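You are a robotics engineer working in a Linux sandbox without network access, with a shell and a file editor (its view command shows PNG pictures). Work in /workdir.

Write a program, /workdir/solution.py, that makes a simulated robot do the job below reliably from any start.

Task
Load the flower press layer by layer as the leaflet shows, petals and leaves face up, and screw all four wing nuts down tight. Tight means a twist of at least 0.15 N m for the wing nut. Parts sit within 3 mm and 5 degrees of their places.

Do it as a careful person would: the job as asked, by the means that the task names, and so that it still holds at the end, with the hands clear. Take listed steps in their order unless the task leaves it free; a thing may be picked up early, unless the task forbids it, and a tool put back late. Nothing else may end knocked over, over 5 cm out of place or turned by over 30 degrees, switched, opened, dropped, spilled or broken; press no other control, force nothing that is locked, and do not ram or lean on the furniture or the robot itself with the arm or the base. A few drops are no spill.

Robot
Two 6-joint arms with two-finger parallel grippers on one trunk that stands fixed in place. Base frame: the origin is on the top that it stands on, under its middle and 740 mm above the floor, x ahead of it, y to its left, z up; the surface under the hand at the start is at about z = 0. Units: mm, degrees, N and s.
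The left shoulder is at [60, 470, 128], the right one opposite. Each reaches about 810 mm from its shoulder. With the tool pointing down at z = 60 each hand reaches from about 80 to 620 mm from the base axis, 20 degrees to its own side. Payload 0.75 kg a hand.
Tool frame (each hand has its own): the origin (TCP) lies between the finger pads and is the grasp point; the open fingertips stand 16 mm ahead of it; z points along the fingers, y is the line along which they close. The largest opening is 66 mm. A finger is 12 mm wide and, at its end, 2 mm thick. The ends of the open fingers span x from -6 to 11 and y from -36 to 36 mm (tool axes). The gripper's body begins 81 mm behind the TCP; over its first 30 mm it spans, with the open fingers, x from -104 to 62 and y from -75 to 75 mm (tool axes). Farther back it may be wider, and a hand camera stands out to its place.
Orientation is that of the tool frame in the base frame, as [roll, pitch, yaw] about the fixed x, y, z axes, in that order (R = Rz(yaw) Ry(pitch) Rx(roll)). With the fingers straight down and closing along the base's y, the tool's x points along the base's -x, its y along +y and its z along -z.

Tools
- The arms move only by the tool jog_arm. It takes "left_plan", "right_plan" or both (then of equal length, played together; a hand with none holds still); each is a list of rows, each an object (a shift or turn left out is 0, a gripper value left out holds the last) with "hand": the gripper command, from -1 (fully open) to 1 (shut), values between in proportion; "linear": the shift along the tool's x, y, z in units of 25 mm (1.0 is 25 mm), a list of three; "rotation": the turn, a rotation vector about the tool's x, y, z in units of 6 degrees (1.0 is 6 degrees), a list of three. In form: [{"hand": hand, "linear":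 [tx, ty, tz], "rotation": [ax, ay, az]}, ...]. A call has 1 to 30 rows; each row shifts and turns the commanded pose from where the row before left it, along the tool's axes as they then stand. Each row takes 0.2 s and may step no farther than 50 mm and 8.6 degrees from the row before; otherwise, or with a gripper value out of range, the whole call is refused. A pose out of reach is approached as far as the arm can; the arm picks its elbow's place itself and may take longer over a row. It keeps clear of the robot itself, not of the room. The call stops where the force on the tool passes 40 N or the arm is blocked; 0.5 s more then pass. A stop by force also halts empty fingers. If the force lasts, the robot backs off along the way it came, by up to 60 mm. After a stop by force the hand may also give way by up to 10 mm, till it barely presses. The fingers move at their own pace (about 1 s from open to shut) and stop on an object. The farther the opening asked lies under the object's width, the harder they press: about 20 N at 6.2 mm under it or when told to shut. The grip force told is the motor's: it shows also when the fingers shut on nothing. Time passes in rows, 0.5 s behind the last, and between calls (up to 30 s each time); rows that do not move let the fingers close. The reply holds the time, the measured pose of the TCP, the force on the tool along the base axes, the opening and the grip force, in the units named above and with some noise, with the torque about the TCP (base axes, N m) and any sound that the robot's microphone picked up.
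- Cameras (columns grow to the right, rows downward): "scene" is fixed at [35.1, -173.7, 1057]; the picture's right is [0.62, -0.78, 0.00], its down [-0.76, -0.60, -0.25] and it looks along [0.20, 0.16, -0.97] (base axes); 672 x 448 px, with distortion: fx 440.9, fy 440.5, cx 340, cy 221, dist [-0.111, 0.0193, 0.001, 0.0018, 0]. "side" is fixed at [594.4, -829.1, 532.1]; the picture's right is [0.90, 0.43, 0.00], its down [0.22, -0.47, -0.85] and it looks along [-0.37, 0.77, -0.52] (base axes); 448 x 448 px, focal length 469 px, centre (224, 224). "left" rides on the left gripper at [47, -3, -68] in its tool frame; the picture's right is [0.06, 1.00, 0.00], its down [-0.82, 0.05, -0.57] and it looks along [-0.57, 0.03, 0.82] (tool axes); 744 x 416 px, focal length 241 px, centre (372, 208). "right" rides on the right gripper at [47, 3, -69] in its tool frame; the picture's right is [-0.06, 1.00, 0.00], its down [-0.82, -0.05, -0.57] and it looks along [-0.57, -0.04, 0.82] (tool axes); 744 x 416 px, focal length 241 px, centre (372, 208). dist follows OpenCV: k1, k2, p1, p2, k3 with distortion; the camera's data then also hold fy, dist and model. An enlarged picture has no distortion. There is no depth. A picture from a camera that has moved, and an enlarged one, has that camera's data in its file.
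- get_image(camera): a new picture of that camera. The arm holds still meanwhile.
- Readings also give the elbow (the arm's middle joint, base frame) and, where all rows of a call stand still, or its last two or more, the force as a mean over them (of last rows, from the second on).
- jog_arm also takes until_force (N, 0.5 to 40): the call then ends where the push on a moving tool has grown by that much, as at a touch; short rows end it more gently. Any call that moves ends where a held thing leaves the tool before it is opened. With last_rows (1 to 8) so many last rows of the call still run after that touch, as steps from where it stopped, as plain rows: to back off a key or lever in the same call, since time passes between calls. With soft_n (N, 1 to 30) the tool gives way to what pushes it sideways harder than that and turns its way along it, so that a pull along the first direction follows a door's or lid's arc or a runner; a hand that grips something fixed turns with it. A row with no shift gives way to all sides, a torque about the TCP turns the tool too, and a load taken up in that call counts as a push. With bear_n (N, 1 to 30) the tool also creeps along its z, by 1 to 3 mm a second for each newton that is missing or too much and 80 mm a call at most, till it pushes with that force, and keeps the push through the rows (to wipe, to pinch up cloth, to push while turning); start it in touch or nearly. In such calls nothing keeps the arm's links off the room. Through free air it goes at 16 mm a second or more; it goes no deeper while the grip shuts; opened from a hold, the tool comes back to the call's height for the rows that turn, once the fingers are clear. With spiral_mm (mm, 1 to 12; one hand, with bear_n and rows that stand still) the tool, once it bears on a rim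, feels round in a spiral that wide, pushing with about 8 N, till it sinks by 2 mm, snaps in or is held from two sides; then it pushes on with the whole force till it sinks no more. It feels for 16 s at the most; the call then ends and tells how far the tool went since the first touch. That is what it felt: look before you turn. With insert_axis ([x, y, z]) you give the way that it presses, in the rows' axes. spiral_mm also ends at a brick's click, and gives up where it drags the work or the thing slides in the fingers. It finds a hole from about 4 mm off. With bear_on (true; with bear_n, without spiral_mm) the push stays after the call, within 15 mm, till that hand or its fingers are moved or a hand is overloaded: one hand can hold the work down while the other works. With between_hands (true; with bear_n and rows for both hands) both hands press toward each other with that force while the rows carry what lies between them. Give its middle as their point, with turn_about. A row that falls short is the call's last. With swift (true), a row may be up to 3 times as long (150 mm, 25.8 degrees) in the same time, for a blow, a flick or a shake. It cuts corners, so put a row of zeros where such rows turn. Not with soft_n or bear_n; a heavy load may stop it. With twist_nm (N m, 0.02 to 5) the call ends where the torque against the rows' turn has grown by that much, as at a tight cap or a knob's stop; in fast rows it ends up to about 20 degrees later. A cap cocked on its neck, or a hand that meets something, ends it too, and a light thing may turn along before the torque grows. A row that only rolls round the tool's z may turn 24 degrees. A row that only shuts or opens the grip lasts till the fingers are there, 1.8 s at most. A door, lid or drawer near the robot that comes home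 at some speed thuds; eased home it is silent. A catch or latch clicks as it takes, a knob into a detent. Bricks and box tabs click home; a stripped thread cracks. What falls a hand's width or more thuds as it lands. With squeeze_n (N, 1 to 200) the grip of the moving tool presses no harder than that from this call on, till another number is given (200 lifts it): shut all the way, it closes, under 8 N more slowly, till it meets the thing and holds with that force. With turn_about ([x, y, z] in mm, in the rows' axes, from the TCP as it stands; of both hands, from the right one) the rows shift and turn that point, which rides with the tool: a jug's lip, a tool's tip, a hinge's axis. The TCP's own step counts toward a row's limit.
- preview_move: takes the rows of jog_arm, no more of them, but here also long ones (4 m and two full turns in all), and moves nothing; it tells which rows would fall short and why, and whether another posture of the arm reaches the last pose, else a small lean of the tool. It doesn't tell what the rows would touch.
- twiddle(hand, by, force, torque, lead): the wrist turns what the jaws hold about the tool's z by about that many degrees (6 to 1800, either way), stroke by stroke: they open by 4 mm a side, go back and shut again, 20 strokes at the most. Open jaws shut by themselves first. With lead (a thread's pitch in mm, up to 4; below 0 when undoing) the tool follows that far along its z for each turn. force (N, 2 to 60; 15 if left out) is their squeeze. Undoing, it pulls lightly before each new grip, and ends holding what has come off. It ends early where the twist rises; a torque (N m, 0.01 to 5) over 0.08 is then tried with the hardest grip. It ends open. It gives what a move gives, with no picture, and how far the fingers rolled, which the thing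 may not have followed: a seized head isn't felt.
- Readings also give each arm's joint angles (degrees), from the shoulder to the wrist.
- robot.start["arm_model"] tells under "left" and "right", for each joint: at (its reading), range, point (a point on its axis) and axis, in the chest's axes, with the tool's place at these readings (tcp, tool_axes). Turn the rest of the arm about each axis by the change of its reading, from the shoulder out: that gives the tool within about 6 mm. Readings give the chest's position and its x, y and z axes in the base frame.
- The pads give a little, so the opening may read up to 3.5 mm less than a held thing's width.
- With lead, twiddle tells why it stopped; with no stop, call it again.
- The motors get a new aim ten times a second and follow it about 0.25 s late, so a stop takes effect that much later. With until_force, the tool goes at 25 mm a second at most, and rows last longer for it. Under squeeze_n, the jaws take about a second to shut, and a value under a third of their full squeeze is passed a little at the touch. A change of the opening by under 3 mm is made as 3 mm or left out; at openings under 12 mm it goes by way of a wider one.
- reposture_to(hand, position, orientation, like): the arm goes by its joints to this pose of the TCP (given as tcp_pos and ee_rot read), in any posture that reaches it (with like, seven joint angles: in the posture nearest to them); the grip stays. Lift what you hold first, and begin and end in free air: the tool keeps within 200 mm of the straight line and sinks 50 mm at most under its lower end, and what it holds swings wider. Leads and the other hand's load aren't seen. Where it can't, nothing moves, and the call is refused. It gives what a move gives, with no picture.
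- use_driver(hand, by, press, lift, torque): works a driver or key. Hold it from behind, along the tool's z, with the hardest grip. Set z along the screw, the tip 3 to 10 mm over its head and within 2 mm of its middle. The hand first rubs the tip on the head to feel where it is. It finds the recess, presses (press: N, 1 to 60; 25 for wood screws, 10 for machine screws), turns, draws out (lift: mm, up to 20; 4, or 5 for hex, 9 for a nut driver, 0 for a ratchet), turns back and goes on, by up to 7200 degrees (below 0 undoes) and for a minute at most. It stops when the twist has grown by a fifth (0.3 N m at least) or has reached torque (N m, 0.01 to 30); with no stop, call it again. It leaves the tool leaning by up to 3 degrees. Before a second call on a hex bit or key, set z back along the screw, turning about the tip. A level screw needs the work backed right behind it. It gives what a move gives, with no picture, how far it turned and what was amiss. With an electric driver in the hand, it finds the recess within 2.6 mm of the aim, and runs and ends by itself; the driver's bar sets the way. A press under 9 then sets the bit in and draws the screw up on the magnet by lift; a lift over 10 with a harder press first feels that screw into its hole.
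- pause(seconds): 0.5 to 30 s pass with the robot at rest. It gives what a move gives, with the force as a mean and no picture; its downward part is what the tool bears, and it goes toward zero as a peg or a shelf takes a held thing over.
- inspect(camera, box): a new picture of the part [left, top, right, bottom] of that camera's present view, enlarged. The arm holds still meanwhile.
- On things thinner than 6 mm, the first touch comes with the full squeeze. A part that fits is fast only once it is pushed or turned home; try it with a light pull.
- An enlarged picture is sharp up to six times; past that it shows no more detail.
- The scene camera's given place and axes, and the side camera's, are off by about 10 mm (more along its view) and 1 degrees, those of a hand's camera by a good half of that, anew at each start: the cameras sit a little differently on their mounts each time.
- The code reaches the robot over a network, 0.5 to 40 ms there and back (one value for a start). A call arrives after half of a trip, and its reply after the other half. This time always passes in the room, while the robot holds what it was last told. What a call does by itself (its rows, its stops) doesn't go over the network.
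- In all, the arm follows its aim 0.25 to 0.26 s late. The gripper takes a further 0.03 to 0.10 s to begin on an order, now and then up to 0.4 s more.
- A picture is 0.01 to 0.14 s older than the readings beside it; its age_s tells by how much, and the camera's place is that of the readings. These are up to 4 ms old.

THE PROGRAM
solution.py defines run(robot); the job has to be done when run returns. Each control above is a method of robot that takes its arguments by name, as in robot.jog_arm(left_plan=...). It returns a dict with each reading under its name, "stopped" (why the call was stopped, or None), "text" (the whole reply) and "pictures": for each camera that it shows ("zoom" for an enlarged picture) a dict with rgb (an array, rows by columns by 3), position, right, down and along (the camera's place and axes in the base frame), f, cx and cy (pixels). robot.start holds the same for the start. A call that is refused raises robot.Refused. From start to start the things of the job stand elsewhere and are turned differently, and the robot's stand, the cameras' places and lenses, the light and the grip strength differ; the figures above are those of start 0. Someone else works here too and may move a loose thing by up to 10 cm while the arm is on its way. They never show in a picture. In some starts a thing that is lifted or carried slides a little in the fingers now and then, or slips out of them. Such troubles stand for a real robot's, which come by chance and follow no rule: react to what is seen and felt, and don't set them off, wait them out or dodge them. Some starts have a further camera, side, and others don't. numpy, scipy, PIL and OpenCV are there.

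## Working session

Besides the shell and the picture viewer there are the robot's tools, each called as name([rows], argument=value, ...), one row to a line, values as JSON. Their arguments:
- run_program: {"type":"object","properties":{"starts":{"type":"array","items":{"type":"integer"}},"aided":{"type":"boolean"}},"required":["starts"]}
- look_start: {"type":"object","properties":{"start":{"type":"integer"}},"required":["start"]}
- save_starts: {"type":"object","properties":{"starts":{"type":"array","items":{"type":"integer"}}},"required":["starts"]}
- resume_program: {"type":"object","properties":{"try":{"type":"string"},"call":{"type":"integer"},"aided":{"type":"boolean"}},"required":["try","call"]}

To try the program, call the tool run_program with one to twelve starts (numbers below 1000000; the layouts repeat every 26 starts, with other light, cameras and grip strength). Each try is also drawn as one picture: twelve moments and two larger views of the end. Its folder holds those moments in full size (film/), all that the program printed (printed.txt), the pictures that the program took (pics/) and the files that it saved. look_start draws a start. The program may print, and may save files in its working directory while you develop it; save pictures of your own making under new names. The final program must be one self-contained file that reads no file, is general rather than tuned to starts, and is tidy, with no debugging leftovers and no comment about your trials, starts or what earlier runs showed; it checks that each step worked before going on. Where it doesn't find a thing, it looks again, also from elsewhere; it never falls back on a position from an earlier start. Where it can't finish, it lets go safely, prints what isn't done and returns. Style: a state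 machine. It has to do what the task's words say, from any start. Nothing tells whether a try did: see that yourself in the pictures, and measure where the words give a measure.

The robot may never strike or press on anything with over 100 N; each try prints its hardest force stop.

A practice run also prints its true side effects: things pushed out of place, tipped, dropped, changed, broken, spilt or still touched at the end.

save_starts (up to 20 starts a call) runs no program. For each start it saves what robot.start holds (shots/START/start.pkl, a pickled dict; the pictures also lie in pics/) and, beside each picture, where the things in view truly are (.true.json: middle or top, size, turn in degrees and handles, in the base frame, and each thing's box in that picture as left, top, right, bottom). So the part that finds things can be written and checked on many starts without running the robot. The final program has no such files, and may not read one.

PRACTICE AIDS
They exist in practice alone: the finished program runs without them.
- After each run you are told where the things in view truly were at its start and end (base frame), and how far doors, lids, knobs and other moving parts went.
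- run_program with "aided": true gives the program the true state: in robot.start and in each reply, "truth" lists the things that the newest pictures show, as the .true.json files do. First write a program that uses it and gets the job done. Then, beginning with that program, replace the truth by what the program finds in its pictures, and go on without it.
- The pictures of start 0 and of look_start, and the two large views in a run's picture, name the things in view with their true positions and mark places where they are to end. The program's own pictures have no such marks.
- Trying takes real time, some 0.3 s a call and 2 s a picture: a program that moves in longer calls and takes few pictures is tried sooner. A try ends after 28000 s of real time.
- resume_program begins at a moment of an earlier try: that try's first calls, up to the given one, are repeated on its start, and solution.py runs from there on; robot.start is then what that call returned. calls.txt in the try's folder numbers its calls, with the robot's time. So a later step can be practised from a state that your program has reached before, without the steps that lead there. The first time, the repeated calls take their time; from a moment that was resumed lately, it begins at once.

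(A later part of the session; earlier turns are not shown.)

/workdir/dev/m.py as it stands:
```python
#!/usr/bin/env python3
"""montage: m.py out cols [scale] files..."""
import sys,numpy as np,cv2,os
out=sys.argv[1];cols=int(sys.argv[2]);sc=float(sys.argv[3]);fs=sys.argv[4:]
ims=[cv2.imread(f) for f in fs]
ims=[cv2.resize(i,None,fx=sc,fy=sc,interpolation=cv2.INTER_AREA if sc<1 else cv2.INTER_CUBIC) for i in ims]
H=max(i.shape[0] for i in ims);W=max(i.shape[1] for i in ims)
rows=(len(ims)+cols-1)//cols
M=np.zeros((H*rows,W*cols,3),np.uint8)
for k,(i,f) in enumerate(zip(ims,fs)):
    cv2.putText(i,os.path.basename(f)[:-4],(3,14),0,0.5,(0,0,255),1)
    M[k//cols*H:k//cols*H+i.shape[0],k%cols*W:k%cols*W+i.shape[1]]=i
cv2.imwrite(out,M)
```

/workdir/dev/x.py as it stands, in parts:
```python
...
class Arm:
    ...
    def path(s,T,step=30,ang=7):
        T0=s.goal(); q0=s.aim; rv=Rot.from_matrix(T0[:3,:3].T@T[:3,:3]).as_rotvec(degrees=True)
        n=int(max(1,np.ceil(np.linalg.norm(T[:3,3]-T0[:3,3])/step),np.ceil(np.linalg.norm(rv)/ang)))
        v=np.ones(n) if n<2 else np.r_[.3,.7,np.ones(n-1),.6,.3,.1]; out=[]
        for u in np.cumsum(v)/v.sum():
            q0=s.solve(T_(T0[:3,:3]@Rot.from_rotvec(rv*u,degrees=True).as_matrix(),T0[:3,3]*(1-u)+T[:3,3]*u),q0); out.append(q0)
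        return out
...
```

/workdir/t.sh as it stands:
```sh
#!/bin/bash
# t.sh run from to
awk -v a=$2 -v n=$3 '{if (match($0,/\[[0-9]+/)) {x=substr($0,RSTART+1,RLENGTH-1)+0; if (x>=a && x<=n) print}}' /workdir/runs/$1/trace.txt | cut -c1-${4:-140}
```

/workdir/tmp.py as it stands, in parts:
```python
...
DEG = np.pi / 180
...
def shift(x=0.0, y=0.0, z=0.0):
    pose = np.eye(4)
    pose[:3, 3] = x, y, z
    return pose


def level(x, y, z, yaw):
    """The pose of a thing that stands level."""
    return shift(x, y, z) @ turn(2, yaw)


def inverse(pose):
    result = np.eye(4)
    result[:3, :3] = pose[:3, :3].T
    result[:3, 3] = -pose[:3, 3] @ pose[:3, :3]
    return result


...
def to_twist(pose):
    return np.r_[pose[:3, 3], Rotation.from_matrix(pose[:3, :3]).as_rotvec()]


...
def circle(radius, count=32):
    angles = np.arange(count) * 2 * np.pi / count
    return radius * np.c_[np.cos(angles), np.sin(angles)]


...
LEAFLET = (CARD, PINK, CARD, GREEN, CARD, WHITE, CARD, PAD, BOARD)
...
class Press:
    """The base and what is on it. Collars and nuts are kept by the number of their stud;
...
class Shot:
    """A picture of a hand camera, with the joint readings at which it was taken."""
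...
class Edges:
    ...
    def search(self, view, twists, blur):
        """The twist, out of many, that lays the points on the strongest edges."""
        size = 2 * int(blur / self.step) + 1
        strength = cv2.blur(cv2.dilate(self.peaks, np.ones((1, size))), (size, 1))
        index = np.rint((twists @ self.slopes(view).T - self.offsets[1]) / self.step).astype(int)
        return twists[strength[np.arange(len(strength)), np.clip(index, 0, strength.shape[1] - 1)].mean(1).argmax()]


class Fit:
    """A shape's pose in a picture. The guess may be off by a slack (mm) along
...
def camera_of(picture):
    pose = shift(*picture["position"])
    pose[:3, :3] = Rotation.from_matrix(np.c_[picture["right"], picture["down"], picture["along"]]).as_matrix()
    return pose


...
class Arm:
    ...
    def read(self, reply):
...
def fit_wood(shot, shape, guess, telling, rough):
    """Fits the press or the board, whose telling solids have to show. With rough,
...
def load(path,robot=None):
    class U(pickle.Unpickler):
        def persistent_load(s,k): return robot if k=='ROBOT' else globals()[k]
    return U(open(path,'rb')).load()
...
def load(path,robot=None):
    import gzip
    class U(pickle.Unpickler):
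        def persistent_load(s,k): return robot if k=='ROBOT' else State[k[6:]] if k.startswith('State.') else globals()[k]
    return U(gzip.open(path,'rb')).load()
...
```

```bash
cd /workdir && ./t.sh 059_start214 150 330 | cut -c1-170 | head -90
```

```text
    [150] find_press press s=0.85 n=589 (239.9 -53.8 -0.7 y-17.6 t0.8) 
    [150] find_press top_board s=0.55 n=429 (240.8 -51.0 0.9 y-17.6 t0.6) 
[151 213s] == CALIBRATE left L0 C0 N0 (239.5 -53.1 0.0 y-17.5 t0.0)
    [154] calibrate press s=0.95 n=602 (256.4 -71.1 9.5 y-15.6 t3.3) 
    [156] calibrate press s=0.97 n=564 (238.5 -53.4 -1.5 y-17.0 t0.2) 
    [158] calibrate press s=0.95 n=363 (240.5 -54.5 1.2 y-17.7 t0.1) 
    [161] calibrate press s=0.91 n=564 (239.0 -55.1 0.1 y-17.3 t0.3) 
    [164] calibrate press s=0.97 n=430 (239.1 -54.2 0.1 y-17.2 t0.4) 
    [167] calibrate press s=0.94 n=530 (239.0 -54.6 -0.3 y-17.3 t0.1) 
    [169] calibrate press s=0.95 n=480 (237.9 -54.8 0.1 y-17.3 t0.2) 
    [172] calibrate press s=0.83 n=561 (238.3 -54.8 -0.6 y-17.2 t0.0) 
[172 269s] misfits [24.  2. 73.  3. 14.  7.  6.  5. 17.  1.  5. 12.  9.  0.  2.  1.  3.  2.  2.  2.] [-1.5  -0.08 -0.1   3.54  2.65 -3.28  0
[173 275s] == SURVEY right L0 C0 N0 (238.4 -55.1 0.0 y-17.3 t0.0)
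    [175] find_board top_board s=0.90 n=263 (436.9 -245.2 1.4 y90.0 t0.4) 
    [176] fit_small_part wing_nut s=0.78 n=133 (241.1 -244.7 7.4 y27.8 t87.9) 
    [177] fit_small_part wing_nut s=0.75 n=179 (272.8 -349.1 7.2 y-156.8 t90.9) 
    [178] fit_small_part wing_nut s=0.81 n=117 (283.3 -255.5 7.2 y98.2 t89.6) 
    [179] fit_small_part wing_nut s=0.81 n=152 (337.0 -318.8 6.9 y-162.1 t90.4) 
    [186] fit_small_part collar s=0.84 n=162 (442.6 -398.4 -0.6 y-0.0 t0.1) 
    [193] fit_small_part collar s=0.92 n=175 (126.2 -156.8 -0.8 y0.0 t0.0) 
    [194] fit_small_part collar s=0.88 n=163 (176.0 -206.4 -0.2 y-0.0 t0.0) 
    [197] fit_small_part collar s=0.76 n=150 (131.7 -318.9 -0.5 y-0.0 t0.1) 
[197 304s] parts top board(436.9 -245.2 1.4 y90.0 t0.0) wing nut(241.1 -244.7 7.4 y27.8 t87.9) wing nut(272.8 -349.1 7.2 y-156.8 t90.9) wing
[198 310s] == SURVEY left L0 C0 N0 (238.4 -55.1 0.0 y-17.3 t0.0)
    [200] find_sheets card s=0.98 n=230 (218.8 193.5 17.0 y3.5 t0.2) 
    [202] find_sheets card s=0.96 n=191 (393.0 204.5 17.8 y2.0 t0.4) 
    [204] find_sheets card s=0.51 n=148 (587.9 49.0 15.7 y6.4 t0.1) 
    [206] find_sheets card s=0.96 n=263 (382.1 384.3 18.7 y5.0 t0.5) 
    [208] find_sheets card s=0.39 n=209 (429.0 265.4 16.1 y84.1 t0.0) 
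    [210] find_sheets card s=0.45 n=255 (328.4 358.7 15.4 y46.0 t0.0) 
    [212] find_sheets card s=0.99 n=278 (206.6 373.0 17.7 y2.2 t0.3) 
[212 332s] parts card(213.7 283.4 16.4 y4.9 t0.3) card(223.9 103.9 18.0 y2.0 t0.3) card(218.8 193.5 17.0 y3.5 t0.2) white blotter(397.5 115.
[212 332s] == SIGHT_PRESS left L0 C0 N0 (238.4 -55.1 0.0 y-17.3 t0.0)
    [215] sight_press card s=0.37 n=429 (238.0 -58.4 23.9 y-16.2 t0.5) 
    [216] sight press s=0.95 n=495 (238.4 -55.2 0.5 y-17.3 t0.2) 
[216 344s] == LAY_LAYER left L0 C0 N0 (238.6 -55.4 0.5 y-17.3 t0.0)
    [219] pick card s=0.97 n=418 (224.0 103.6 16.7 y2.1 t0.2) 
    [223] pick card s=0.97 n=455 (223.7 103.6 16.6 y2.0 t0.3) 
[226 364s]    creep 3 calls, miss [-0.07  1.57 -1.27]
    [230] check_load card s=0.98 n=346 (221.1 108.5 25.7 y1.7 t1.1) 
    [234] check_load card s=0.99 n=344 (265.0 42.8 93.0 y163.0 t1.7) 
    [235] lay_layer press s=0.94 n=247 (238.3 -55.1 -0.1 y-17.3 t0.3) 
    [237] check_load card s=0.99 n=343 (237.5 -51.8 101.2 y162.6 t1.0) 
    [244] check_load card s=0.99 n=345 (237.6 -54.9 82.6 y162.5 t0.3) 
    [251] check_load card s=0.99 n=344 (239.9 -54.8 81.2 y162.8 t0.1) 
    [258] check_load card s=0.99 n=347 (237.1 -56.1 77.4 y162.5 t0.6) 
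    [265] check_load card s=0.99 n=396 (238.7 -55.9 82.2 y162.9 t0.4) 
    [267] check_load card s=0.96 n=395 (239.2 -55.2 63.1 y162.6 t0.5) 
[270 445s] == SIGHT_PRESS left L0 C0 N0 (238.6 -55.4 0.5 y-17.3 t0.0)
    [273] sight_press card s=0.95 n=425 (240.1 -55.0 22.5 y-17.6 t0.4) 
    [274] sight press s=0.83 n=493 (238.5 -55.2 0.3 y-17.2 t0.2) 
[274 448s] == LAY_LAYER left L1 C0 N0 (238.7 -55.4 0.3 y-17.2 t0.0)
    [279] pick pink_blotter s=0.99 n=410 (393.9 204.4 17.4 y2.1 t0.5) 
    [286] pick pink_blotter s=0.98 n=454 (394.1 204.4 17.0 y2.2 t0.2) 
[290 478s]    creep 4 calls, miss [ 0.49 -0.28  0.28]
    [294] check_load pink_blotter s=0.99 n=386 (390.3 207.2 24.0 y1.7 t1.6) 
    [298] check_load pink_blotter s=0.97 n=384 (268.1 42.8 92.4 y163.8 t1.8) 
    [299] lay_layer press s=0.91 n=271 (238.3 -55.2 -0.0 y-17.3 t0.2) 
    [303] check_load pink_blotter s=0.99 n=343 (239.0 -53.6 102.1 y163.1 t0.3) 
    [305] check_load pink_blotter s=0.99 n=344 (238.8 -54.9 81.3 y163.0 t0.5) 
    [307] check_load pink_blotter s=0.99 n=343 (239.1 -56.1 64.7 y162.6 t0.3) 
[310 507s] == SIGHT_PRESS left L1 C0 N0 (238.7 -55.4 0.3 y-17.2 t0.0)
    [313] sight_press pink_blotter s=0.99 n=431 (239.8 -56.7 26.4 y-16.3 t0.5) 
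    [314] sight press s=0.92 n=447 (238.6 -55.1 0.2 y-17.2 t0.1) 
[314 510s] == LAY_LAYER left L2 C0 N0 (238.7 -55.3 0.2 y-17.2 t0.0)
    [317] pick card s=0.95 n=419 (218.4 193.5 16.8 y3.6 t0.4) 
    [320] pick card s=0.98 n=454 (218.1 193.4 16.4 y3.6 t0.3) 
[323 529s]    creep 3 calls, miss [0.85 0.55 0.49]
    [327] check_load card s=0.99 n=385 (215.8 197.6 29.8 y3.4 t1.0) 
```

```bash
cd /workdir && cat src/e_b_arm.py src/c_shot.py
```

```text
# ---------------------------------------------------------------------------
# Moving an arm and looking with its camera
# ---------------------------------------------------------------------------
class Trouble(Exception):
    """A step did not work."""


def camera_of(picture):
    pose = shift(*picture["position"])
    pose[:3, :3] = Rotation.from_matrix(np.c_[picture["right"], picture["down"], picture["along"]]).as_matrix()
    return pose


def eased(count):
    """Shares of a way, row by row, that begin and end gently."""
    share = np.arange(1, count + 1) / count
    return share ** 2 * (3 - 2 * share)


class Arm:
    """One arm. Its aim is the joint angles last commanded. The joints trail the
    aim by a lag, which is steady as long as the tool keeps going down; so every
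    exact move comes from above. Its load is the part that it carries, and its
    hold that part's pose in the tool's frame."""

    APPROACH = (0.6, 1, 1, 0.65, 0.35, 0.15, 0.04, 0, 0)
    USUAL_LAG = np.array([0, 0.5, 0, 0, 0.2, 0])
    HUB = np.array([35, 0, 90, 0, 90])

    def __init__(self, robot, side, room):
        self.robot, self.side, self.room = robot, side, room
        self.opening = OPEN
        self.load, self.hold, self.width = None, None, 0
        self.lag = self.USUAL_LAG
        self.read(robot.start)
        self.aim, self.aim_known = self.joints - self.lag, False
        picture = robot.get_image(camera=side)["pictures"][side]
        self.body = Body(side, inverse(forward(side, self.joints)[0]) @ camera_of(picture))
        self.lens = picture["f"], np.array([picture["cx"], picture["cy"]]), np.flip(picture["rgb"].shape[:2])

    def read(self, reply):
        told = shift(*reply[self.side + "_tcp_pos"])
        told[:3, :3] = Rotation.from_euler("xyz", reply[self.side + "_ee_rot"], degrees=True).as_matrix()
        self.joints = backward(self.side, told)
        if self.joints is None:
            self.joints = np.delete(reply[self.side + "_joint angles"], 2)
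        self.gap = reply[self.side + "_finger_gap"]
        self.force = np.array(reply[self.side + "_wrist_force"])
        self.torque = np.array(reply[self.side + "_torque"])

    @property
    def tool(self):
        return self.body.tool(self.joints)

    @property
    def goal(self):
        return self.body.tool(self.aim + self.lag)

    @property
    def carried(self):
        """The pose of the load."""
        return self.tool @ self.hold

    @property
    def holds(self):
        """Whether the fingers are still as far apart as when they took the load."""
        return self.load is not None and self.gap > max(5, self.width - 3)

    def solve(self, tool):
        """The readings for a tool pose; None where the arm cannot take it."""
        joints = self.body.joints(tool)
        if joints is None or (joints < JOINT_LOW[self.side]).any() or (joints > JOINT_HIGH).any():
            return None
        return joints

    def effort(self, tool, gap=OPEN, floor=0):
        """How ill a tool pose suits the arm and the room; infinite if it is out of reach."""
        joints = self.solve(tool)
        if joints is None:
            return np.inf
        return (strain(joints) + 5 * self.room.intrusion(carry(tool, HAND_POINTS), 4)
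                + 3 * self.room.crowding(carry(tool, finger_points(gap)), floor))

    def permits(self, tool):
        """Asks the robot whether the arm may come down to a tool pose that is near its own body.
        The other arm does not count, since it will be parked."""
        way = min(((np.r_[place[:2], 0] - tool[:3, 3]) * [1, 1, 0] for place in (MAST, SHOULDERS[self.side])),
                  key=np.linalg.norm)
        if np.linalg.norm(way) > 190:
            return True
        joints = self.body.joints(shift(*way * 4 / np.linalg.norm(way)) @ tool)
        stops = [self.aim, np.r_[self.HUB, joints[5]], self.raised(joints, 90), joints]
        rows = [self.row(*ends) for first, last in zip(stops, stops[1:])
                for ends in itertools.pairwise(np.linspace(first, last, 7))]
        answer = self.robot.preview_move(**{self.side + "_plan": rows})["text"]
        return "short" not in answer or "other arm" in answer

    def need(self, tool):
        joints = self.solve(tool)
        if joints is None:
            raise Trouble(f"the {self.side} arm cannot reach {np.rint(tool[:3, 3])}")
        return joints

    def over(self, tool, height):
        """A tool pose raised by a height, or by as much of it as the arm can."""
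        tools = (shift(z=z) @ tool for z in np.linspace(height, 0, 5))
        return next((higher for higher in tools if self.solve(higher) is not None), tool)

    def row(self, first, last):
        """The row that takes the arm from one joint aim to another."""
        step = to_twist(inverse(forward(self.side, first)[0]) @ forward(self.side, last)[0])
        return {"hand": float(1 - 2 * self.opening / OPEN), "linear": (step[:3] / 25).round(6).tolist(),
                "rotation": (step[3:] / DEG / 6).round(6).tolist()}

    def send(self, aims, **options):
        """Plays joint aims, a row for each. Returns why the arm stopped short, or None."""
        rows = []
        for aim in aims:
            whole = to_twist(inverse(forward(self.side, self.aim)[0]) @ forward(self.side, aim)[0])
            widest_turn = 23 if abs(aim - self.aim)[:5].max() < 1e-9 else 8.2
            count = 1 + int(max(np.linalg.norm(whole[:3]) / 46, np.linalg.norm(whole[3:]) / DEG / widest_turn))
            rows += [self.row(*ends) for ends in itertools.pairwise(np.linspace(self.aim, aim, count + 1))]
            self.aim = aim
        for first in range(0, len(rows), 30):
            reply = self.robot.jog_arm(**{self.side + "_plan": rows[first:first + 30]}, **options)
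            self.read(reply)
            if reply["stopped"] or abs(self.joints - self.aim).max() > 6:
                self.aim, self.aim_known = self.joints, False
                return reply["stopped"] or "the arm fell short"
        return None

    def play(self, aims):
        stopped = self.send(aims)
        if stopped:
            raise Trouble(stopped)

    def renew_aim(self):
        """A stop leaves the commanded pose uncertain; in free air it is set anew."""
        if not self.aim_known:
            told = forward(self.side, self.aim)[0]
            try:
                self.read(self.robot.reposture_to(
                    hand=self.side, position=told[:3, 3].tolist(), like=np.insert(self.aim, 2, 0).tolist(),
                    orientation=Rotation.from_matrix(told[:3, :3]).as_euler("xyz", degrees=True).tolist()))
                self.aim_known = True
            except self.robot.Refused:
                pass

    def line(self, tool, pace):
        """Aims along a straight line to a tool pose, at about so many mm a row."""
        first = self.goal
        way, swing = tool[:3, 3] - first[:3, 3], to_twist(inverse(first) @ tool) * [0, 0, 0, 1, 1, 1]
        count = 3 + int(max(np.linalg.norm(way) / pace, np.linalg.norm(swing) / DEG / 5))
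        aims = []
        for share in eased(count):
            joints = self.body.joints(shift(*way * share) @ first @ from_twist(swing * share))
            if joints is None or (joints < JOINT_LOW[self.side] - 7)[1:3].any():
                break
            aims.append(joints - self.lag)
        return aims or [self.aim]

    def rise(self, height, pace=25):
        """Lifts the tool straight up to a height, or as far as the arm allows."""
        if self.tool[2, 3] < height - 8:
            self.play(self.line(shift(z=height + 8 - self.goal[2, 3]) @ self.goal, pace))
            self.renew_aim()

    def swing(self, joints, rest=0):
        """Goes by the joints, which bows the way upward and outward."""
        target = joints - self.lag
        poses = [forward(self.side, aim)[0] for aim in np.linspace(self.aim, target, 7)]
        steps = np.array([to_twist(inverse(a) @ b) for a, b in zip(poses, poses[1:])])
        count = 3 + int(6 * max(np.linalg.norm(steps[:, :3], axis=1).max() / 30,
                                np.linalg.norm(steps[:, 3:], axis=1).max() / DEG / 5.4))
        legs = 1 + count // 28
        for end in np.linspace(self.aim, target, legs + 1)[1:]:
            aims = self.aim + np.outer(eased(min(28, count // legs + 2 * (legs > 1))), end - self.aim)
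            self.play(list(aims) + [end] * (rest if np.allclose(end, target) else 0))

    def raised(self, joints, height):
        """The joints with the tool at a height or above. Where the arm cannot take it
        straight up, it goes toward the middle of the arm's reach, or the arm tips back."""
        tool = self.body.tool(joints)
        lift, reach = height - tool[2, 3], apart(tool, SHOULDERS[self.side])
        if lift <= 0:
            return joints
        inward = (tool[:3, 3] - SHOULDERS[self.side]) * [1, 1, 0] * (330 / reach - 1)
        options = (self.solve(shift(*UP * lift + inward * share) @ tool) for share in (0, 0.15, 0.3, 0.5))
        tipped = np.maximum(joints - [0, lift / reach / DEG, 0, 0, 0, 0], JOINT_LOW[self.side])
        return next((option for option in options if option is not None), tipped)

    def route(self, joints):
        """The lowest way to some joints on which hand and load are clear of all things."""
        points = [HAND_POINTS, finger_points(self.gap)[::3]]
        if self.load:
            corners = carry(self.hold, self.load.shape.corners)
            points += [np.linspace(corners, corners.mean(0), 4).reshape(-1, 3)]
        points, here = np.vstack(points), self.aim + self.lag
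        hubs = [np.r_[self.HUB, roll] for roll in (here[5], joints[5])]
        best = np.inf, None
        for height, by_hub in itertools.product((40, 60, 80, 100, 120, 145, 170, 200, 240), (False, True)):
            detour = height / 20 + 12 * by_hub
            if detour < best[0]:
                stops = [self.raised(here, height), *hubs * by_hub, self.raised(joints, height)]
                way = np.vstack([np.linspace(a, b, 2 + int(abs((b - a) * [3, 3, 3, 1, 1, 1]).max() / 7))
                                 for a, b in zip(stops, stops[1:])])
                risk = sum(self.room.intrusion(carry(self.body.tool(q), points), 28) for q in way)
                best = min(best, (detour + risk / 2, stops), key=lambda option: option[0])
        return best[1]

    def travel(self, tool):
        """Goes to a tool pose, over all things on the way, and comes to rest."""
        joints = self.need(tool)
        stops = self.route(joints)
        height = self.body.tool(stops[0])[2, 3]
        self.rise(height)
        self.renew_aim()
        self.lag = self.USUAL_LAG
        for stop in stops[int(self.tool[2, 3] > height - 15):]:
            if min(abs(stop - joints).max(), abs(stop - self.aim - self.lag).max()) > 0.5:
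                self.swing(stop)
        self.swing(joints, rest=2)
        self.lag = (self.joints - self.aim) * [0, 1, 1, 0, 1, 0]

    def settle(self, tool, tolerance=0.7, tries=6):
        """Comes down to a tool pose again and again, learning the lag, till it is there."""
        joints = self.need(tool)
        above = self.solve(shift(z=32) @ tool)
        lift = np.zeros(6) if above is None else above - joints
        lift[1] = min(lift[1], -2.5)
        for attempt in range(tries):
            self.play([joints - self.lag + lift * share for share in self.APPROACH])
            lag, miss = self.joints - self.aim, self.tool[:3, 3] - tool[:3, 3]
            if np.hypot(*miss[:2]) < tolerance and abs(miss[2]) < 3:
                break
            self.lag = self.lag + (lag - self.lag) * (0.5 if attempt else 0.8)
        self.lag = lag

    def lower(self, tool, pace=9, **options):
        """Goes on down to a tool pose. Returns why it stopped short, or None."""
        aims = self.line(tool, pace)
        return self.send(aims + aims[-1:], **options)

    def creep(self, tool, pace=9):
        """Like lower, but the last mm are made step by step, and only till the tool touches."""
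        friction = max(self.force[2], 3)
        stopped = self.lower(shift(z=3) @ tool, pace)
        for _ in range(6):
            over = self.tool[2, 3] - tool[2, 3]
            if stopped or over < 0.6 or self.force[2] > friction + 3.5:
                break
            stopped = self.send(self.line(shift(z=-min(over, 1.5)) @ self.goal, pace)[-1:])
        return stopped

    def ease(self):
        """Takes the downward push off the tool; the joints' friction keeps it in place."""
        for _ in range(3):
            self.play(self.line(shift(z=4) @ self.goal, 9)[-1:])
            if self.force[2] < 2.5:
                break

    def lift_off(self):
        """Rises a little by the shoulder alone; the fingers swerve when all joints turn back at once."""
        self.play([self.aim - [0, angle, 0, 0, 0, 0] for angle in (1, 2, 3)])

    def stand_off(self, margin):
        """Draws the load out to a margin from the arm's own foot, where it could catch in rising."""
        corners = (carry(self.carried, self.load.shape.corners) - SHOULDERS[self.side]) * [1, 1, 0]
        nearest = min(corners, key=np.linalg.norm)
        if np.linalg.norm(nearest) < margin:
            self.play(self.line(shift(*nearest * (margin / np.linalg.norm(nearest) - 1)) @ self.goal, 8))

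    def grip(self, opening, **options):
        self.opening = opening
        return self.send([self.aim], **options)

    def shoot(self, points=None, box=None):
        """A picture: the whole view, a box of it, or the part around some points."""
        focal, middle, size = self.lens
        if points is not None:
            seen = carry(inverse(self.tool @ self.body.mount), points)
            pixels = np.clip(seen[:, :2] / np.maximum(seen[:, 2:], 20) * focal + middle, 0, size)
            half = np.clip(max(np.ptp(pixels, axis=0) / size), 1 / 6, 1) * size / 2
            centre = np.clip((pixels.min(0) + pixels.max(0)) / 2, half, size - half)
            box = np.r_[centre - half, centre + half] if half[0] < 0.45 * size[0] else None
        if box is None:
            picture = self.robot.get_image(camera=self.side)["pictures"][self.side]
        else:
            picture = self.robot.inspect(camera=self.side, box=[float(v) for v in box])["pictures"]["zoom"]
        shot = Shot(picture, self.joints, self.tool @ self.body.mount)
        shot.cover(fingers(self.gap, True), self.tool, 1)
        return shot

    def shoot_at(self, shape, pose, margin):
        """A picture of a thing and of a margin around it."""
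        corners = carry(pose, shape.corners)
        return self.shoot(np.vstack([corners + offset for offset in at_height(rectangle(margin, margin), 0)]))

    def viewpoint(self, point, yaw, lean, distance):
        """The tool pose that has a point in the middle of the camera's free field."""
        tool = pointing_down(yaw, lean)
        return shift(*(point - carry(tool @ self.body.mount, np.array([0, -0.45, 0.893]) * distance))) @ tool


# ---------------------------------------------------------------------------
# Fitting a shape to the edges in a picture
# ---------------------------------------------------------------------------
class Shot:
    """A picture of a hand camera, with the joint readings at which it was taken."""

    def __init__(self, picture, joints, camera):
        self.rgb = np.asarray(picture["rgb"])
        self.focal = picture["f"]
        self.middle = np.array([picture["cx"], picture["cy"]]) - 0.5
        self.joints, self.camera = joints, camera
        self.colours = np.log(cv2.GaussianBlur(self.rgb.astype(np.float32), (0, 0), 0.8) + 12)
        self.clear = np.zeros(self.rgb.shape[:2], np.uint8)
        self.clear[3:-3, 3:-3] = 1

    def pixels(self, points):
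        """Where points, given in the camera's frame, show."""
        return points[:, :2] / np.maximum(points[:, 2:], 1) * self.focal + self.middle

    def point(self, pixel, z):
        """The point at a height that shows at a pixel."""
        ray = self.camera[:3, :3] @ np.r_[(pixel - self.middle) / self.focal, 1]
        return self.camera[:3, 3] + ray * (z - self.camera[2, 3]) / min(ray[2], -0.3)

    def silhouette(self, shape, pose, margin=0):
        mask = np.zeros_like(self.clear)
        view = inverse(self.camera) @ pose
        for solid in shape.solids:
            hull = cv2.convexHull(np.rint(self.pixels(carry(view, solid.corners))).astype(np.int32))
            cv2.fillConvexPoly(mask, hull, 1)
            if margin:
                cv2.polylines(mask, [hull], True, 1, 2 * int(margin) + 1)
        return mask

    def cover(self, shape, pose, margin):
        """Leaves out what a thing in the foreground hides."""
        self.clear &= 1 - self.silhouette(shape, pose, 2 + margin * self.focal / 100)

    def sample(self, pixels, image=None):
        return cv2.remap(self.colours if image is None else image, pixels.astype(np.float32), None,
                         cv2.INTER_LINEAR, borderMode=cv2.BORDER_REPLICATE)

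    def top_view(self, corner, size, cell, z):
        """The colours on a level grid, and which of its cells are in plain view."""
        cells = np.indices(size).reshape(2, -1).T
        points = carry(inverse(self.camera), at_height(corner + cells * cell, z))
        return self.sample(self.pixels(points).reshape(*size, 2)), self.shows(points).reshape(size)

    def shows(self, points):
        """Tells which points, given in the camera's frame, are in plain view."""
        size = self.clear.shape
        pixels = np.rint(np.clip(self.pixels(points), 0, (size[1] - 1, size[0] - 1))).astype(int)
        return (points[:, 2] > 10) & (self.clear[pixels[:, 1], pixels[:, 0]] > 0)


class Edges:
    """Points along the visible edges of a shape in a given view (its pose in
    the camera's frame), and how strong an edge the picture has across each."""

    def __init__(self, shot, shape, view, reach, warm):
        self.shot = shot
        eye = inverse(view)[:3, 3]
        loops = [solid.corners[cv2.convexHull(shot.pixels(carry(view, solid.corners)).astype(np.float32),
                                              returnPoints=False)[:, 0]] for solid in shape.solids]
        outer = sum(map(len, loops))
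        loops += [rim for rim in shape.rims if eye[2] > rim[0, 2]]
        first, last = np.vstack(loops), np.vstack([np.roll(loop, -1, axis=0) for loop in loops])
        spans = shot.pixels(carry(view, last)) - shot.pixels(carry(view, first))
        lengths = np.linalg.norm(spans, axis=1) + 1e-9
        ends = np.cumsum(np.minimum(lengths, 2000))
        along = np.arange(1, ends[-1], max(4, ends[-1] / 700))
        piece = np.searchsorted(ends, along)
        part = (ends[piece] - along) / np.minimum(lengths, 2000)[piece]
        points = last[piece] + (first - last)[piece] * part[:, None]
        seen = shot.shows(carry(view, points))
        seen[seen] = ~shape.hides(eye, points[seen], -0.25)
        if warm:
            seen &= piece < outer
        self.points, self.loops = points[seen], np.repeat(np.arange(len(loops)), list(map(len, loops)))[piece[seen]]
        tangents = (spans / lengths[:, None])[piece[seen]]
        self.normals = np.c_[tangents[:, 1], -tangents[:, 0]]
        self.start = shot.pixels(carry(view, self.points))
        if len(self.points) < 12:
            return
        self.step = max(0.5, reach / 40)
        self.offsets = np.arange(-reach, reach + 1e-6, self.step)
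        across = self.start[:, None] + self.normals[:, None] * self.offsets[:, None]
        colours = sum(shot.sample(across + tangents[:, None] * k) for k in (-1.5, 0, 1.5)) / 3
        slope = np.gradient(colours, axis=1) / min(self.step, 1.5)
        strength = np.maximum(slope[..., 1] - slope[..., 0], 0) * 2 if warm else np.linalg.norm(slope, axis=2)
        self.strength = strength / (strength + 0.06)
        before, here, after = strength[:, :-2], strength[:, 1:-1], strength[:, 2:]
        self.peaks = np.where((here >= before) & (here > after) & (here > 0.012), self.strength[:, 1:-1], 0)
        self.places = self.offsets[1:-1] + self.step / 2 * np.clip(
            (before - after) / np.minimum(before - 2 * here + after, -1e-9), -1, 1)

    def slopes(self, view):
        """How far each point moves across its edge for a twist of the shape."""
        points = carry(view, self.points)
        depth = points[:, 2:]
        pull = np.c_[self.normals / depth, -(self.normals * points[:, :2]).sum(1, keepdims=True) / depth ** 2]
        pull = self.shot.focal * pull @ view[:3, :3]
        return np.c_[pull, np.cross(self.points, pull)]

    def misses(self, view, doubt):
        """The way from each point to the likeliest edge, and that edge's strength."""
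        moved = ((self.shot.pixels(carry(view, self.points)) - self.start) * self.normals).sum(1)
        ways = self.places - moved[:, None]
        likely = self.peaks * np.exp(-0.5 * (ways / doubt) ** 2)
        best = np.arange(len(ways)), likely.argmax(1)
        return ways[best], np.where(likely[best] > 1e-6, self.peaks[best], 0)

    def search(self, view, twists, blur):
        """The twist, out of many, that lays the points on the strongest edges."""
        size = 2 * int(blur / self.step) + 1
        strength = cv2.blur(cv2.dilate(self.peaks, np.ones((1, size))), (size, 1))
        index = np.rint((twists @ self.slopes(view).T - self.offsets[1]) / self.step).astype(int)
        return twists[strength[np.arange(len(strength)), np.clip(index, 0, strength.shape[1] - 1)].mean(1).argmax()]


class Fit:
    """A shape's pose in a picture. The guess may be off by a slack (mm) along
    the table and by a slack_yaw about the vertical; beyond that, its doubt
    (mm along and across the table, degrees of tilt and of yaw) holds it. The
    score is the share of the edges found, in the direction where it is least."""

    def __init__(self, shot, shape, guess, slack=3.0, slack_yaw=3.0, doubt=(3, 1, 0.5, 3), warm=False):
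        self.shot, self.score, self.count = shot, 0.0, 0
        self.view = self.guess = inverse(shot.camera) @ guess
        scale = shot.focal / max(self.view[2, 3], 30)
        size = np.linalg.norm(shape.corners[:, :2], axis=1).max()
        to_own = np.kron(np.eye(2), guess[:3, :3].T)
        spread = np.array(doubt)[[0, 0, 1, 2, 2, 3]] * [1, 1, 1, DEG, DEG, DEG]
        self.prior = to_own @ np.diag(spread ** -2.0) @ to_own.T
        if slack:
            swing = slack_yaw * DEG * size
            edges = Edges(shot, shape, self.view, (1.4 * slack + swing + 1) * scale, warm)
            if len(edges.points) < 12:
                return
            pitch = max(slack / 8, 0.7 / scale)
            steps = np.arange(-slack, slack + pitch / 2, pitch)
            yaws = np.linspace(-slack_yaw, slack_yaw, 2 * min(int(swing / pitch), 6) + 1) if swing > pitch else [0]
            twists = np.array(list(itertools.product(steps, steps, [0], [0], [0], np.multiply(yaws, DEG)))) @ to_own.T
            self.view = self.guess = self.view @ from_twist(edges.search(self.view, twists, 0.6 * pitch * scale))
            self.refine(shape, max(3, (pitch + 0.4 * doubt[1] + 0.5 * spread[3] * size) * scale), warm)
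        for width in (max(3, 0.7 * scale), 2):
            self.refine(shape, width, False)

    def refine(self, shape, width, warm):
        edges = Edges(self.shot, shape, self.view, 2.5 * width + 1, warm)
        self.score, self.count = 0.0, len(edges.points)
        if self.count < 12:
            return
        for doubt in np.geomspace(width, max(1, width / 4), 6):
            ways, strength = edges.misses(self.view, doubt)
            slopes = edges.slopes(self.view)
            weights = strength / (1 + (ways / doubt) ** 2) ** 2 / (3 * doubt ** 2)
            self.information = slopes.T @ (slopes * weights[:, None])
            pull = slopes.T @ (weights * ways) + self.prior @ to_twist(inverse(self.view) @ self.guess)
            self.view = self.view @ from_twist(np.linalg.solve(self.information + self.prior, pull))
        ways, strength = edges.misses(self.view, 1.5)
        near = max(1.2, 0.25 * self.shot.focal / self.view[2, 3])
        self.hits = (abs(ways) < near) & (strength > 0.25)
        weights = (edges.normals @ circle(1, 16)[:8].T) ** 2
        self.score, self.edges = (self.hits @ weights / (weights.sum(0) + 1)).min(), edges

    def share(self, loops):
        """The share of the edges found on some of the shape's solids."""
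        return self.hits[np.isin(self.edges.loops, loops)].sum() / (np.isin(self.edges.loops, loops).sum() + 1)

    @property
    def pose(self):
        return self.shot.camera @ self.view
```

```bash
cd /workdir && cat > dev/offs.py <<'E'
import re,sys,glob,numpy as np
rx=re.compile(r'\[(\d+)\] (\w+) (\w+) s=([\d.]+) n=\d+ \(([-\d.]+) ([-\d.]+) ([-\d.]+) y([-\d.]+) t([-\d.]+)\)')
rows=[]
for d in sorted(sum([glob.glob(a) for a in sys.argv[1:]],[])):
    L=open(d+'/trace.txt').read().split('\n'); last=None; pend=None; out=[]; prev=None; state=None
    for l in L:
        if '==' in l: prev,state=state,l.split('==')[1].split()[0]
        m=rx.search(l)
        if not m: continue
        n,who,name,s,x,y,z,yaw,t=m.groups(); v=np.array([x,y,z,yaw],float)
        if who=='check_load': last=v
        if who=='sight_press' and prev=='LAY_LAYER' and float(s)>0.6 and name!='top_board': pend=(v,name,n)
        elif who=='sight' and pend:
            c,si=np.cos(np.radians(v[3])),np.sin(np.radians(v[3]))
            # in the frame whose x points away from the left shoulder
            R=np.array([[c,si],[-si,c]]); R=R*np.sign(c)
            o=R@(pend[0][:2]-v[:2]); h=R@(last[:2]-v[:2]); dy=(pend[0][3]-v[3]+90)%180-90
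            out.append((*o,dy,*h,pend[0][2]-v[2])); pend=None
    out=np.array(out); rows.append(out)
    print(d[-12:],' '.join('(%4.1f %4.1f)'%tuple(o[:2]) for o in out),' max %.1f'%np.hypot(out[:,0],out[:,1]).max())
A=np.vstack(rows); r=np.hypot(A[:,0],A[:,1])
print(len(A),'mean',A.mean(0).round(2),'sd',A.std(0).round(2),'r>2',(r>2).sum(),'r>2.5',(r>2.5).sum(),'r>3',(r>3).sum())
print('corr held vs laid',np.corrcoef(A[:,0],A[:,3])[0,1],np.corrcoef(A[:,1],A[:,4])[0,1])
import cv2
im=np.full((600,600,3),255,np.uint8)
for k in (1,2,3): cv2.circle(im,(300,300),k*80,(200,200,200))
for a in A: cv2.circle(im,(int(300+80*a[0]),int(300-80*a[1])),3,(0,0,255),-1)
cv2.imwrite('v/offs.png',im)
E
python3 dev/offs.py 'runs/059_start*'
```

```text
059_start208 ( 0.9  0.9) ( 0.0  0.4) (-0.5  0.1) (-1.3 -0.6) ( 0.0 -0.5) (-0.1  0.6) (-0.3  0.6) ( 0.5  1.2)  max 1.4
059_start209 (-0.3  0.1) ( 1.0 -0.7) ( 0.5 -0.2) (-0.2  1.6) (-0.3  0.6) ( 0.2  0.1) ( 0.7  1.6) ( 1.1  1.4)  max 1.8
059_start210 (-0.1  0.4) (-0.3 -0.8) ( 0.6  0.7) ( 0.1 -0.3) ( 0.4 -1.4) ( 0.1  0.1) (-0.4  0.7) ( 0.6  0.5)  max 1.5
059_start211 ( 0.1  1.8) ( 0.4  1.7) (-0.3  1.3) (-0.4  0.5) ( 1.7  0.4) ( 0.7  0.1) (-1.5  0.6) ( 1.2  1.1)  max 1.8
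059_start212 ( 0.4 -0.5) ( 0.1 -0.2) ( 1.3 -0.1) ( 0.1 -1.8) ( 1.6  0.2) ( 0.3  1.2) (-0.4  0.8)  max 1.8
059_start214 ( 1.5  0.7) ( 1.6 -1.2) ( 0.9  1.0) ( 0.9 -0.1) ( 0.1 -0.1) ( 0.3 -0.1) ( 0.7 -0.1) ( 0.8 -0.5)  max 2.0
059_start215 ( 0.3 -0.4) ( 0.4 -0.2) ( 1.0 -0.0) ( 0.1 -0.3) (-0.4 -0.0) ( 0.1 -0.3) (-0.9 -1.4) ( 0.9 -0.8)  max 1.7
059_start218 (-0.7  0.5) (-1.0 -0.3) (-0.8 -0.1) (-0.9  0.6) (-0.4 -0.1) (-1.0  0.6) (-0.8  0.5) (-1.7  0.2)  max 1.7
059_start219 (-0.6 -2.1) (-0.7 -1.3) (-0.2 -0.8) (-0.4 -0.3) (-0.4 -0.3) (-1.1 -0.9) ( 0.2 -0.9) ( 0.7 -0.0)  max 2.2
059_start220 (-0.0  0.4) (-1.0  0.2) ( 0.1  0.9) ( 0.2  0.1) (-1.5  0.5) (-1.2 -0.4) (-0.2 -1.9) (-0.4 -1.8)  max 1.9
059_start224 (-0.0  0.9) (-0.6 -0.1) (-1.3 -1.0) ( 1.0 -0.8) (-0.4 -0.1) (-1.5  0.1) (-0.6  0.0) ( 0.7  0.7)  max 1.6
059_start227 (-0.7 -1.8) ( 0.2 -1.9) (-0.3  0.4) ( 0.5  0.8) (-0.9  1.1) ( 0.1 -0.9) ( 0.0 -1.1) (-0.2 -1.3)  max 1.9
95 mean [-2.000e-02 -1.000e-02  1.100e-01  1.000e-02 -1.300e-01  3.148e+01] sd [0.75 0.87 0.36 0.69 0.66 5.5 ] r>2 2 r>2.5 0 r>3 0
corr held vs laid 0.6907403785228615 0.3137057496345135
```

View /workdir/v/offs.png

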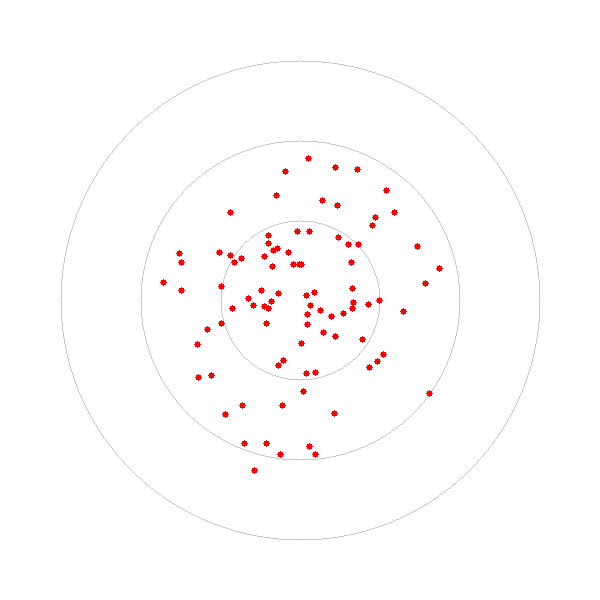

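```bash
cd /workdir && cat runs/074_start269/pics/993_zoom.json; echo; ls runs/074_start269/pics | grep png | sort -n | awk -F_ '$1>150 && $1<520 {printf "%s ",$0}'; echo; sed -n '225,345p' runs/074_start269/calls.txt | awk '{printf "%s:%s ",$1,$4}'; grep -n "def fit_wood" -A14 src/f_find.py; grep -n "def best_fit" -A12 src/*.py; cat dev/l0.py
```

```text
{"position": [414.6, -122.7, 74.6], "right": [-0.9431, 0.3314, -0.0286], "down": [0.2161, 0.6759, 0.7046], "along": [0.2528, 0.6583, -0.7091], "f": 679.7, "cx": 397.1, "cy": 375.0, "age_s": 0.081}
152_zoom.png 153_zoom.png 155_zoom.png 157_zoom.png 158_zoom.png 161_zoom.png 163_zoom.png 165_zoom.png 166_zoom.png 167_zoom.png 169_zoom.png 173_zoom.png 175_zoom.png 177_zoom.png 180_zoom.png 182_zoom.png 184_zoom.png 186_zoom.png 189_zoom.png 190_zoom.png 194_zoom.png 196_zoom.png 203_left.png 208_left.png 209_zoom.png 211_left.png 215_left.png 217_left.png 224_zoom.png 225_zoom.png 229_zoom.png 232_zoom.png 240_left.png 244_left.png 245_zoom.png 247_left.png 255_left.png 257_left.png 263_zoom.png 264_zoom.png 269_zoom.png 275_zoom.png 283_left.png 286_left.png 287_zoom.png 289_left.png 297_left.png 299_left.png 305_zoom.png 306_zoom.png 310_zoom.png 315_zoom.png 318_zoom.png 326_left.png 330_left.png 331_zoom.png 334_left.png 341_left.png 343_left.png 349_zoom.png 350_zoom.png 355_zoom.png 361_zoom.png 368_left.png 371_left.png 372_zoom.png 375_left.png 379_left.png 381_left.png 387_zoom.png 388_zoom.png 394_zoom.png 396_zoom.png 403_left.png 408_left.png 409_zoom.png 411_left.png 417_left.png 419_left.png 425_zoom.png 426_zoom.png 431_zoom.png 435_zoom.png 444_left.png 447_left.png 448_zoom.png 452_left.png 455_left.png 462_left.png 464_left.png 470_zoom.png 471_zoom.png 475_zoom.png 479_zoom.png 486_left.png 491_left.png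 492_zoom.png 494_left.png 497_left.png 499_left.png 505_zoom.png 506_zoom.png 509_zoom.png 510_zoom.png 514_zoom.png 516_zoom.png 
225:jog_arm 226:jog_arm 227:inspect 228:inspect 229:jog_arm 230:jog_arm 231:jog_arm 232:inspect 233:jog_arm 234:jog_arm 235:jog_arm 236:jog_arm 237:jog_arm 238:inspect 239:jog_arm 240:jog_arm 241:jog_arm 242:jog_arm 243:jog_arm 244:jog_arm 245:get_image 246:jog_arm 247:jog_arm 248:get_image 249:inspect 250:jog_arm 251:get_image 252:jog_arm 253:jog_arm 254:jog_arm 255:jog_arm 256:jog_arm 257:jog_arm 258:get_image 259:jog_arm 260:get_image 261:jog_arm 262:jog_arm 263:jog_arm 264:jog_arm 265:jog_arm 266:inspect 267:inspect 268:jog_arm 269:jog_arm 270:jog_arm 271:inspect 272:jog_arm 273:jog_arm 274:jog_arm 275:inspect 276:jog_arm 277:jog_arm 278:inspect 279:jog_arm 280:jog_arm 281:jog_arm 282:jog_arm 283:jog_arm 284:jog_arm 285:jog_arm 286:get_image 287:jog_arm 288:jog_arm 289:jog_arm 290:get_image 291:inspect 292:jog_arm 293:get_image 294:jog_arm 295:jog_arm 296:jog_arm 297:jog_arm 298:jog_arm 299:jog_arm 300:get_image 301:jog_arm 302:get_image 303:jog_arm 304:jog_arm 305:jog_arm 306:jog_arm 307:jog_arm 308:inspect 309:inspect 310:jog_arm 311:jog_arm 312:jog_arm 313:inspect 314:jog_arm 315:jog_arm 316:jog_arm 317:jog_arm 318:jog_arm 319:inspect 320:jog_arm 321:jog_arm 322:jog_arm 323:jog_arm 324:jog_arm 325:jog_arm 326:get_image 327:jog_arm 328:jog_arm 329:get_image 330:inspect 331:jog_arm 332:get_image 333:jog_arm 334:jog_arm 335:jog_arm 336:get_image 337:jog_arm 338:get_image 339:jog_arm 340:jog_arm 341:jog_arm 342:jog_arm 343:jog_arm 344:inspect 345:inspect 63:def fit_wood(shot, shape, guess, telling, rough):
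64-    """Fits the press or the board, whose telling solids have to show. With rough,
65-    the camera may be off by several degrees."""
66-    def attempt(x, z):
67-        doubt = (20, 10, 4, 8) if rough else (8, 2, 0.7, 5)
68-        fit = Fit(shot, shape, guess @ shift(x, 0, z), 10, 5, doubt, warm=True)
69-        fit = Fit(shot, shape, fit.pose, 4, 2, doubt)
70-        fit.score = fit.score and min(fit.score, fit.share(telling) + 0.1)
71-        return fit
72-
73-    return best_fit((attempt(x, z) for z in (0, -14, 14)[:1 + 2 * rough] for x in (0, -8, 8)), 0.85)
74-
75-
76-def specks(shot, things):
77-    """The kinds and places of small things on the mat: collars are of brass, wing nuts of steel."""
src/f_find.py:52:def best_fit(fits, enough=0.9):
src/f_find.py-53-    """The best of some fits, which are made only till one is good enough."""
src/f_find.py-54-    best = None
src/f_find.py-55-    for fit in fits:
src/f_find.py-56-        if best is None or fit.score > best.score:
src/f_find.py-57-            best = fit
src/f_find.py-58-        if best.score > enough:
src/f_find.py-59-            break
src/f_find.py-60-    return best
src/f_find.py-61-
src/f_find.py-62-
src/f_find.py-63-def fit_wood(shot, shape, guess, telling, rough):
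src/f_find.py-64-    """Fits the press or the board, whose telling solids have to show. With rough,
def load_shot(path):
    d=pickle.load(open(path,'rb'))
    rgb=cv2.imdecode(d['png'],1)
    s=Shot(dict(rgb=rgb,f=d['focal'],cx=d['middle'][0]+.5,cy=d['middle'][1]+.5),d['joints'],d['camera'])
    s.cover(fingers(d['gap'],True),d['tool'],1); s.n=d['n']; s.d=d
    return s
def shots_of(run,state,side=None):
    for f in sorted(glob.glob(f'/workdir/runs/{run}/sh/*.pkl')):
        d=pickle.load(open(f,'rb'))
        if d['state']==state and side in (None,d['side']): yield f
```

```bash
cd /workdir && cat > dev/o2.py <<'E'
import json,glob,os,sys
np.set_printoptions(precision=2,suppress=True,linewidth=200)
def pic(run,n):
    f=f'/workdir/runs/{run}/pics/{n:03d}_zoom'; j=json.load(open(f+'.json')); j['rgb']=cv2.imread(f+'.png')[...,::-1].copy()
    return Shot(j,None,camera_of(j))
run,x,y,yaw=sys.argv[1],*map(float,sys.argv[2:5])
names=sorted(int(os.path.basename(f).split('_')[0]) for f in glob.glob(f'/workdir/runs/{run}/pics/*_zoom.png'))
lefts=sorted(int(os.path.basename(f).split('_')[0]) for f in glob.glob(f'/workdir/runs/{run}/pics/*_left.png'))
pairs=[n for n in names if n+1 in names and n-6 in lefts]
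print(pairs)
pose=None
for n in pairs:
    s=pic(run,n+1); s.clear[330:]=0
    best=None
    for k in range(1,9):
        p=Press(LEAFLET[:k])
        if pose is None:
            c=[fit_wood(s,p.shape,level(x+dx,y+dy,0,yaw),range(2,6),True) for dx in(-15,0,15) for dy in (-15,0,15)]
            pose=max(c,key=lambda f:f.score).pose
        f=Fit(s,p.shape,pose,4,2,(5,5,2,3)); f=Fit(s,p.shape,f.pose,0,0,(5,5,2,3))
        g=Fit(s,LEAFLET[k-1].shape,f.pose@shift(z=Press(LEAFLET[:k-1]).top),4,2,(2,.4,.5,2))
        if best is None or g.score+f.score>best[0]: best=(g.score+f.score,k,f,g)
    _,k,f,g=best
    o=to_twist(inverse(f.pose)@g.pose)
    print(n,k,'%.2f %.2f'%(f.score,g.score),o[:3],(o[3:]/DEG),'r=%.2f'%np.hypot(*o[:2]))
E
cat solution.py dev/o2.py > tmp.py; python3 tmp.py 074_start269 213 -75 58; python3 tmp.py 074_start280 243 -48 161; python3 dev/m.py v/a.jpg 2 1 runs/074_start269/pics/{264,306,350,388}_zoom.png
```

```text
[263, 305, 349, 387, 425, 470, 505]
263 3 0.95 0.98 [-1.44 -1.04 25.66] [ 0.13  0.29 -0.83] r=1.78
305 4 0.95 0.97 [-0.77 -0.53 28.99] [-0.09 -0.17 -0.01] r=0.94
349 4 0.95 0.97 [ 0.41  0.37 30.67] [-0.12  0.03 -0.83] r=0.55
387 6 0.93 0.98 [-0.53 -0.56 33.81] [ 0.   -0.05  0.11] r=0.77
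425 7 0.88 0.96 [-0.83  0.51 35.07] [0.06 0.25 0.32] r=0.98
470 7 0.85 0.80 [-1.57  0.64 36.8 ] [-0.08  0.11  0.91] r=1.70
505 8 0.91 0.86 [-1.29 -0.54 39.35] [-0.04  0.25  0.03] r=1.40
[469, 505]
469 6 0.92 0.98 [ 0.07  1.89 35.37] [ 0.07 -0.02 -0.2 ] r=1.89
505 7 0.91 0.97 [ 0.33  1.01 36.77] [-0.02 -0.19  0.06] r=1.06
```

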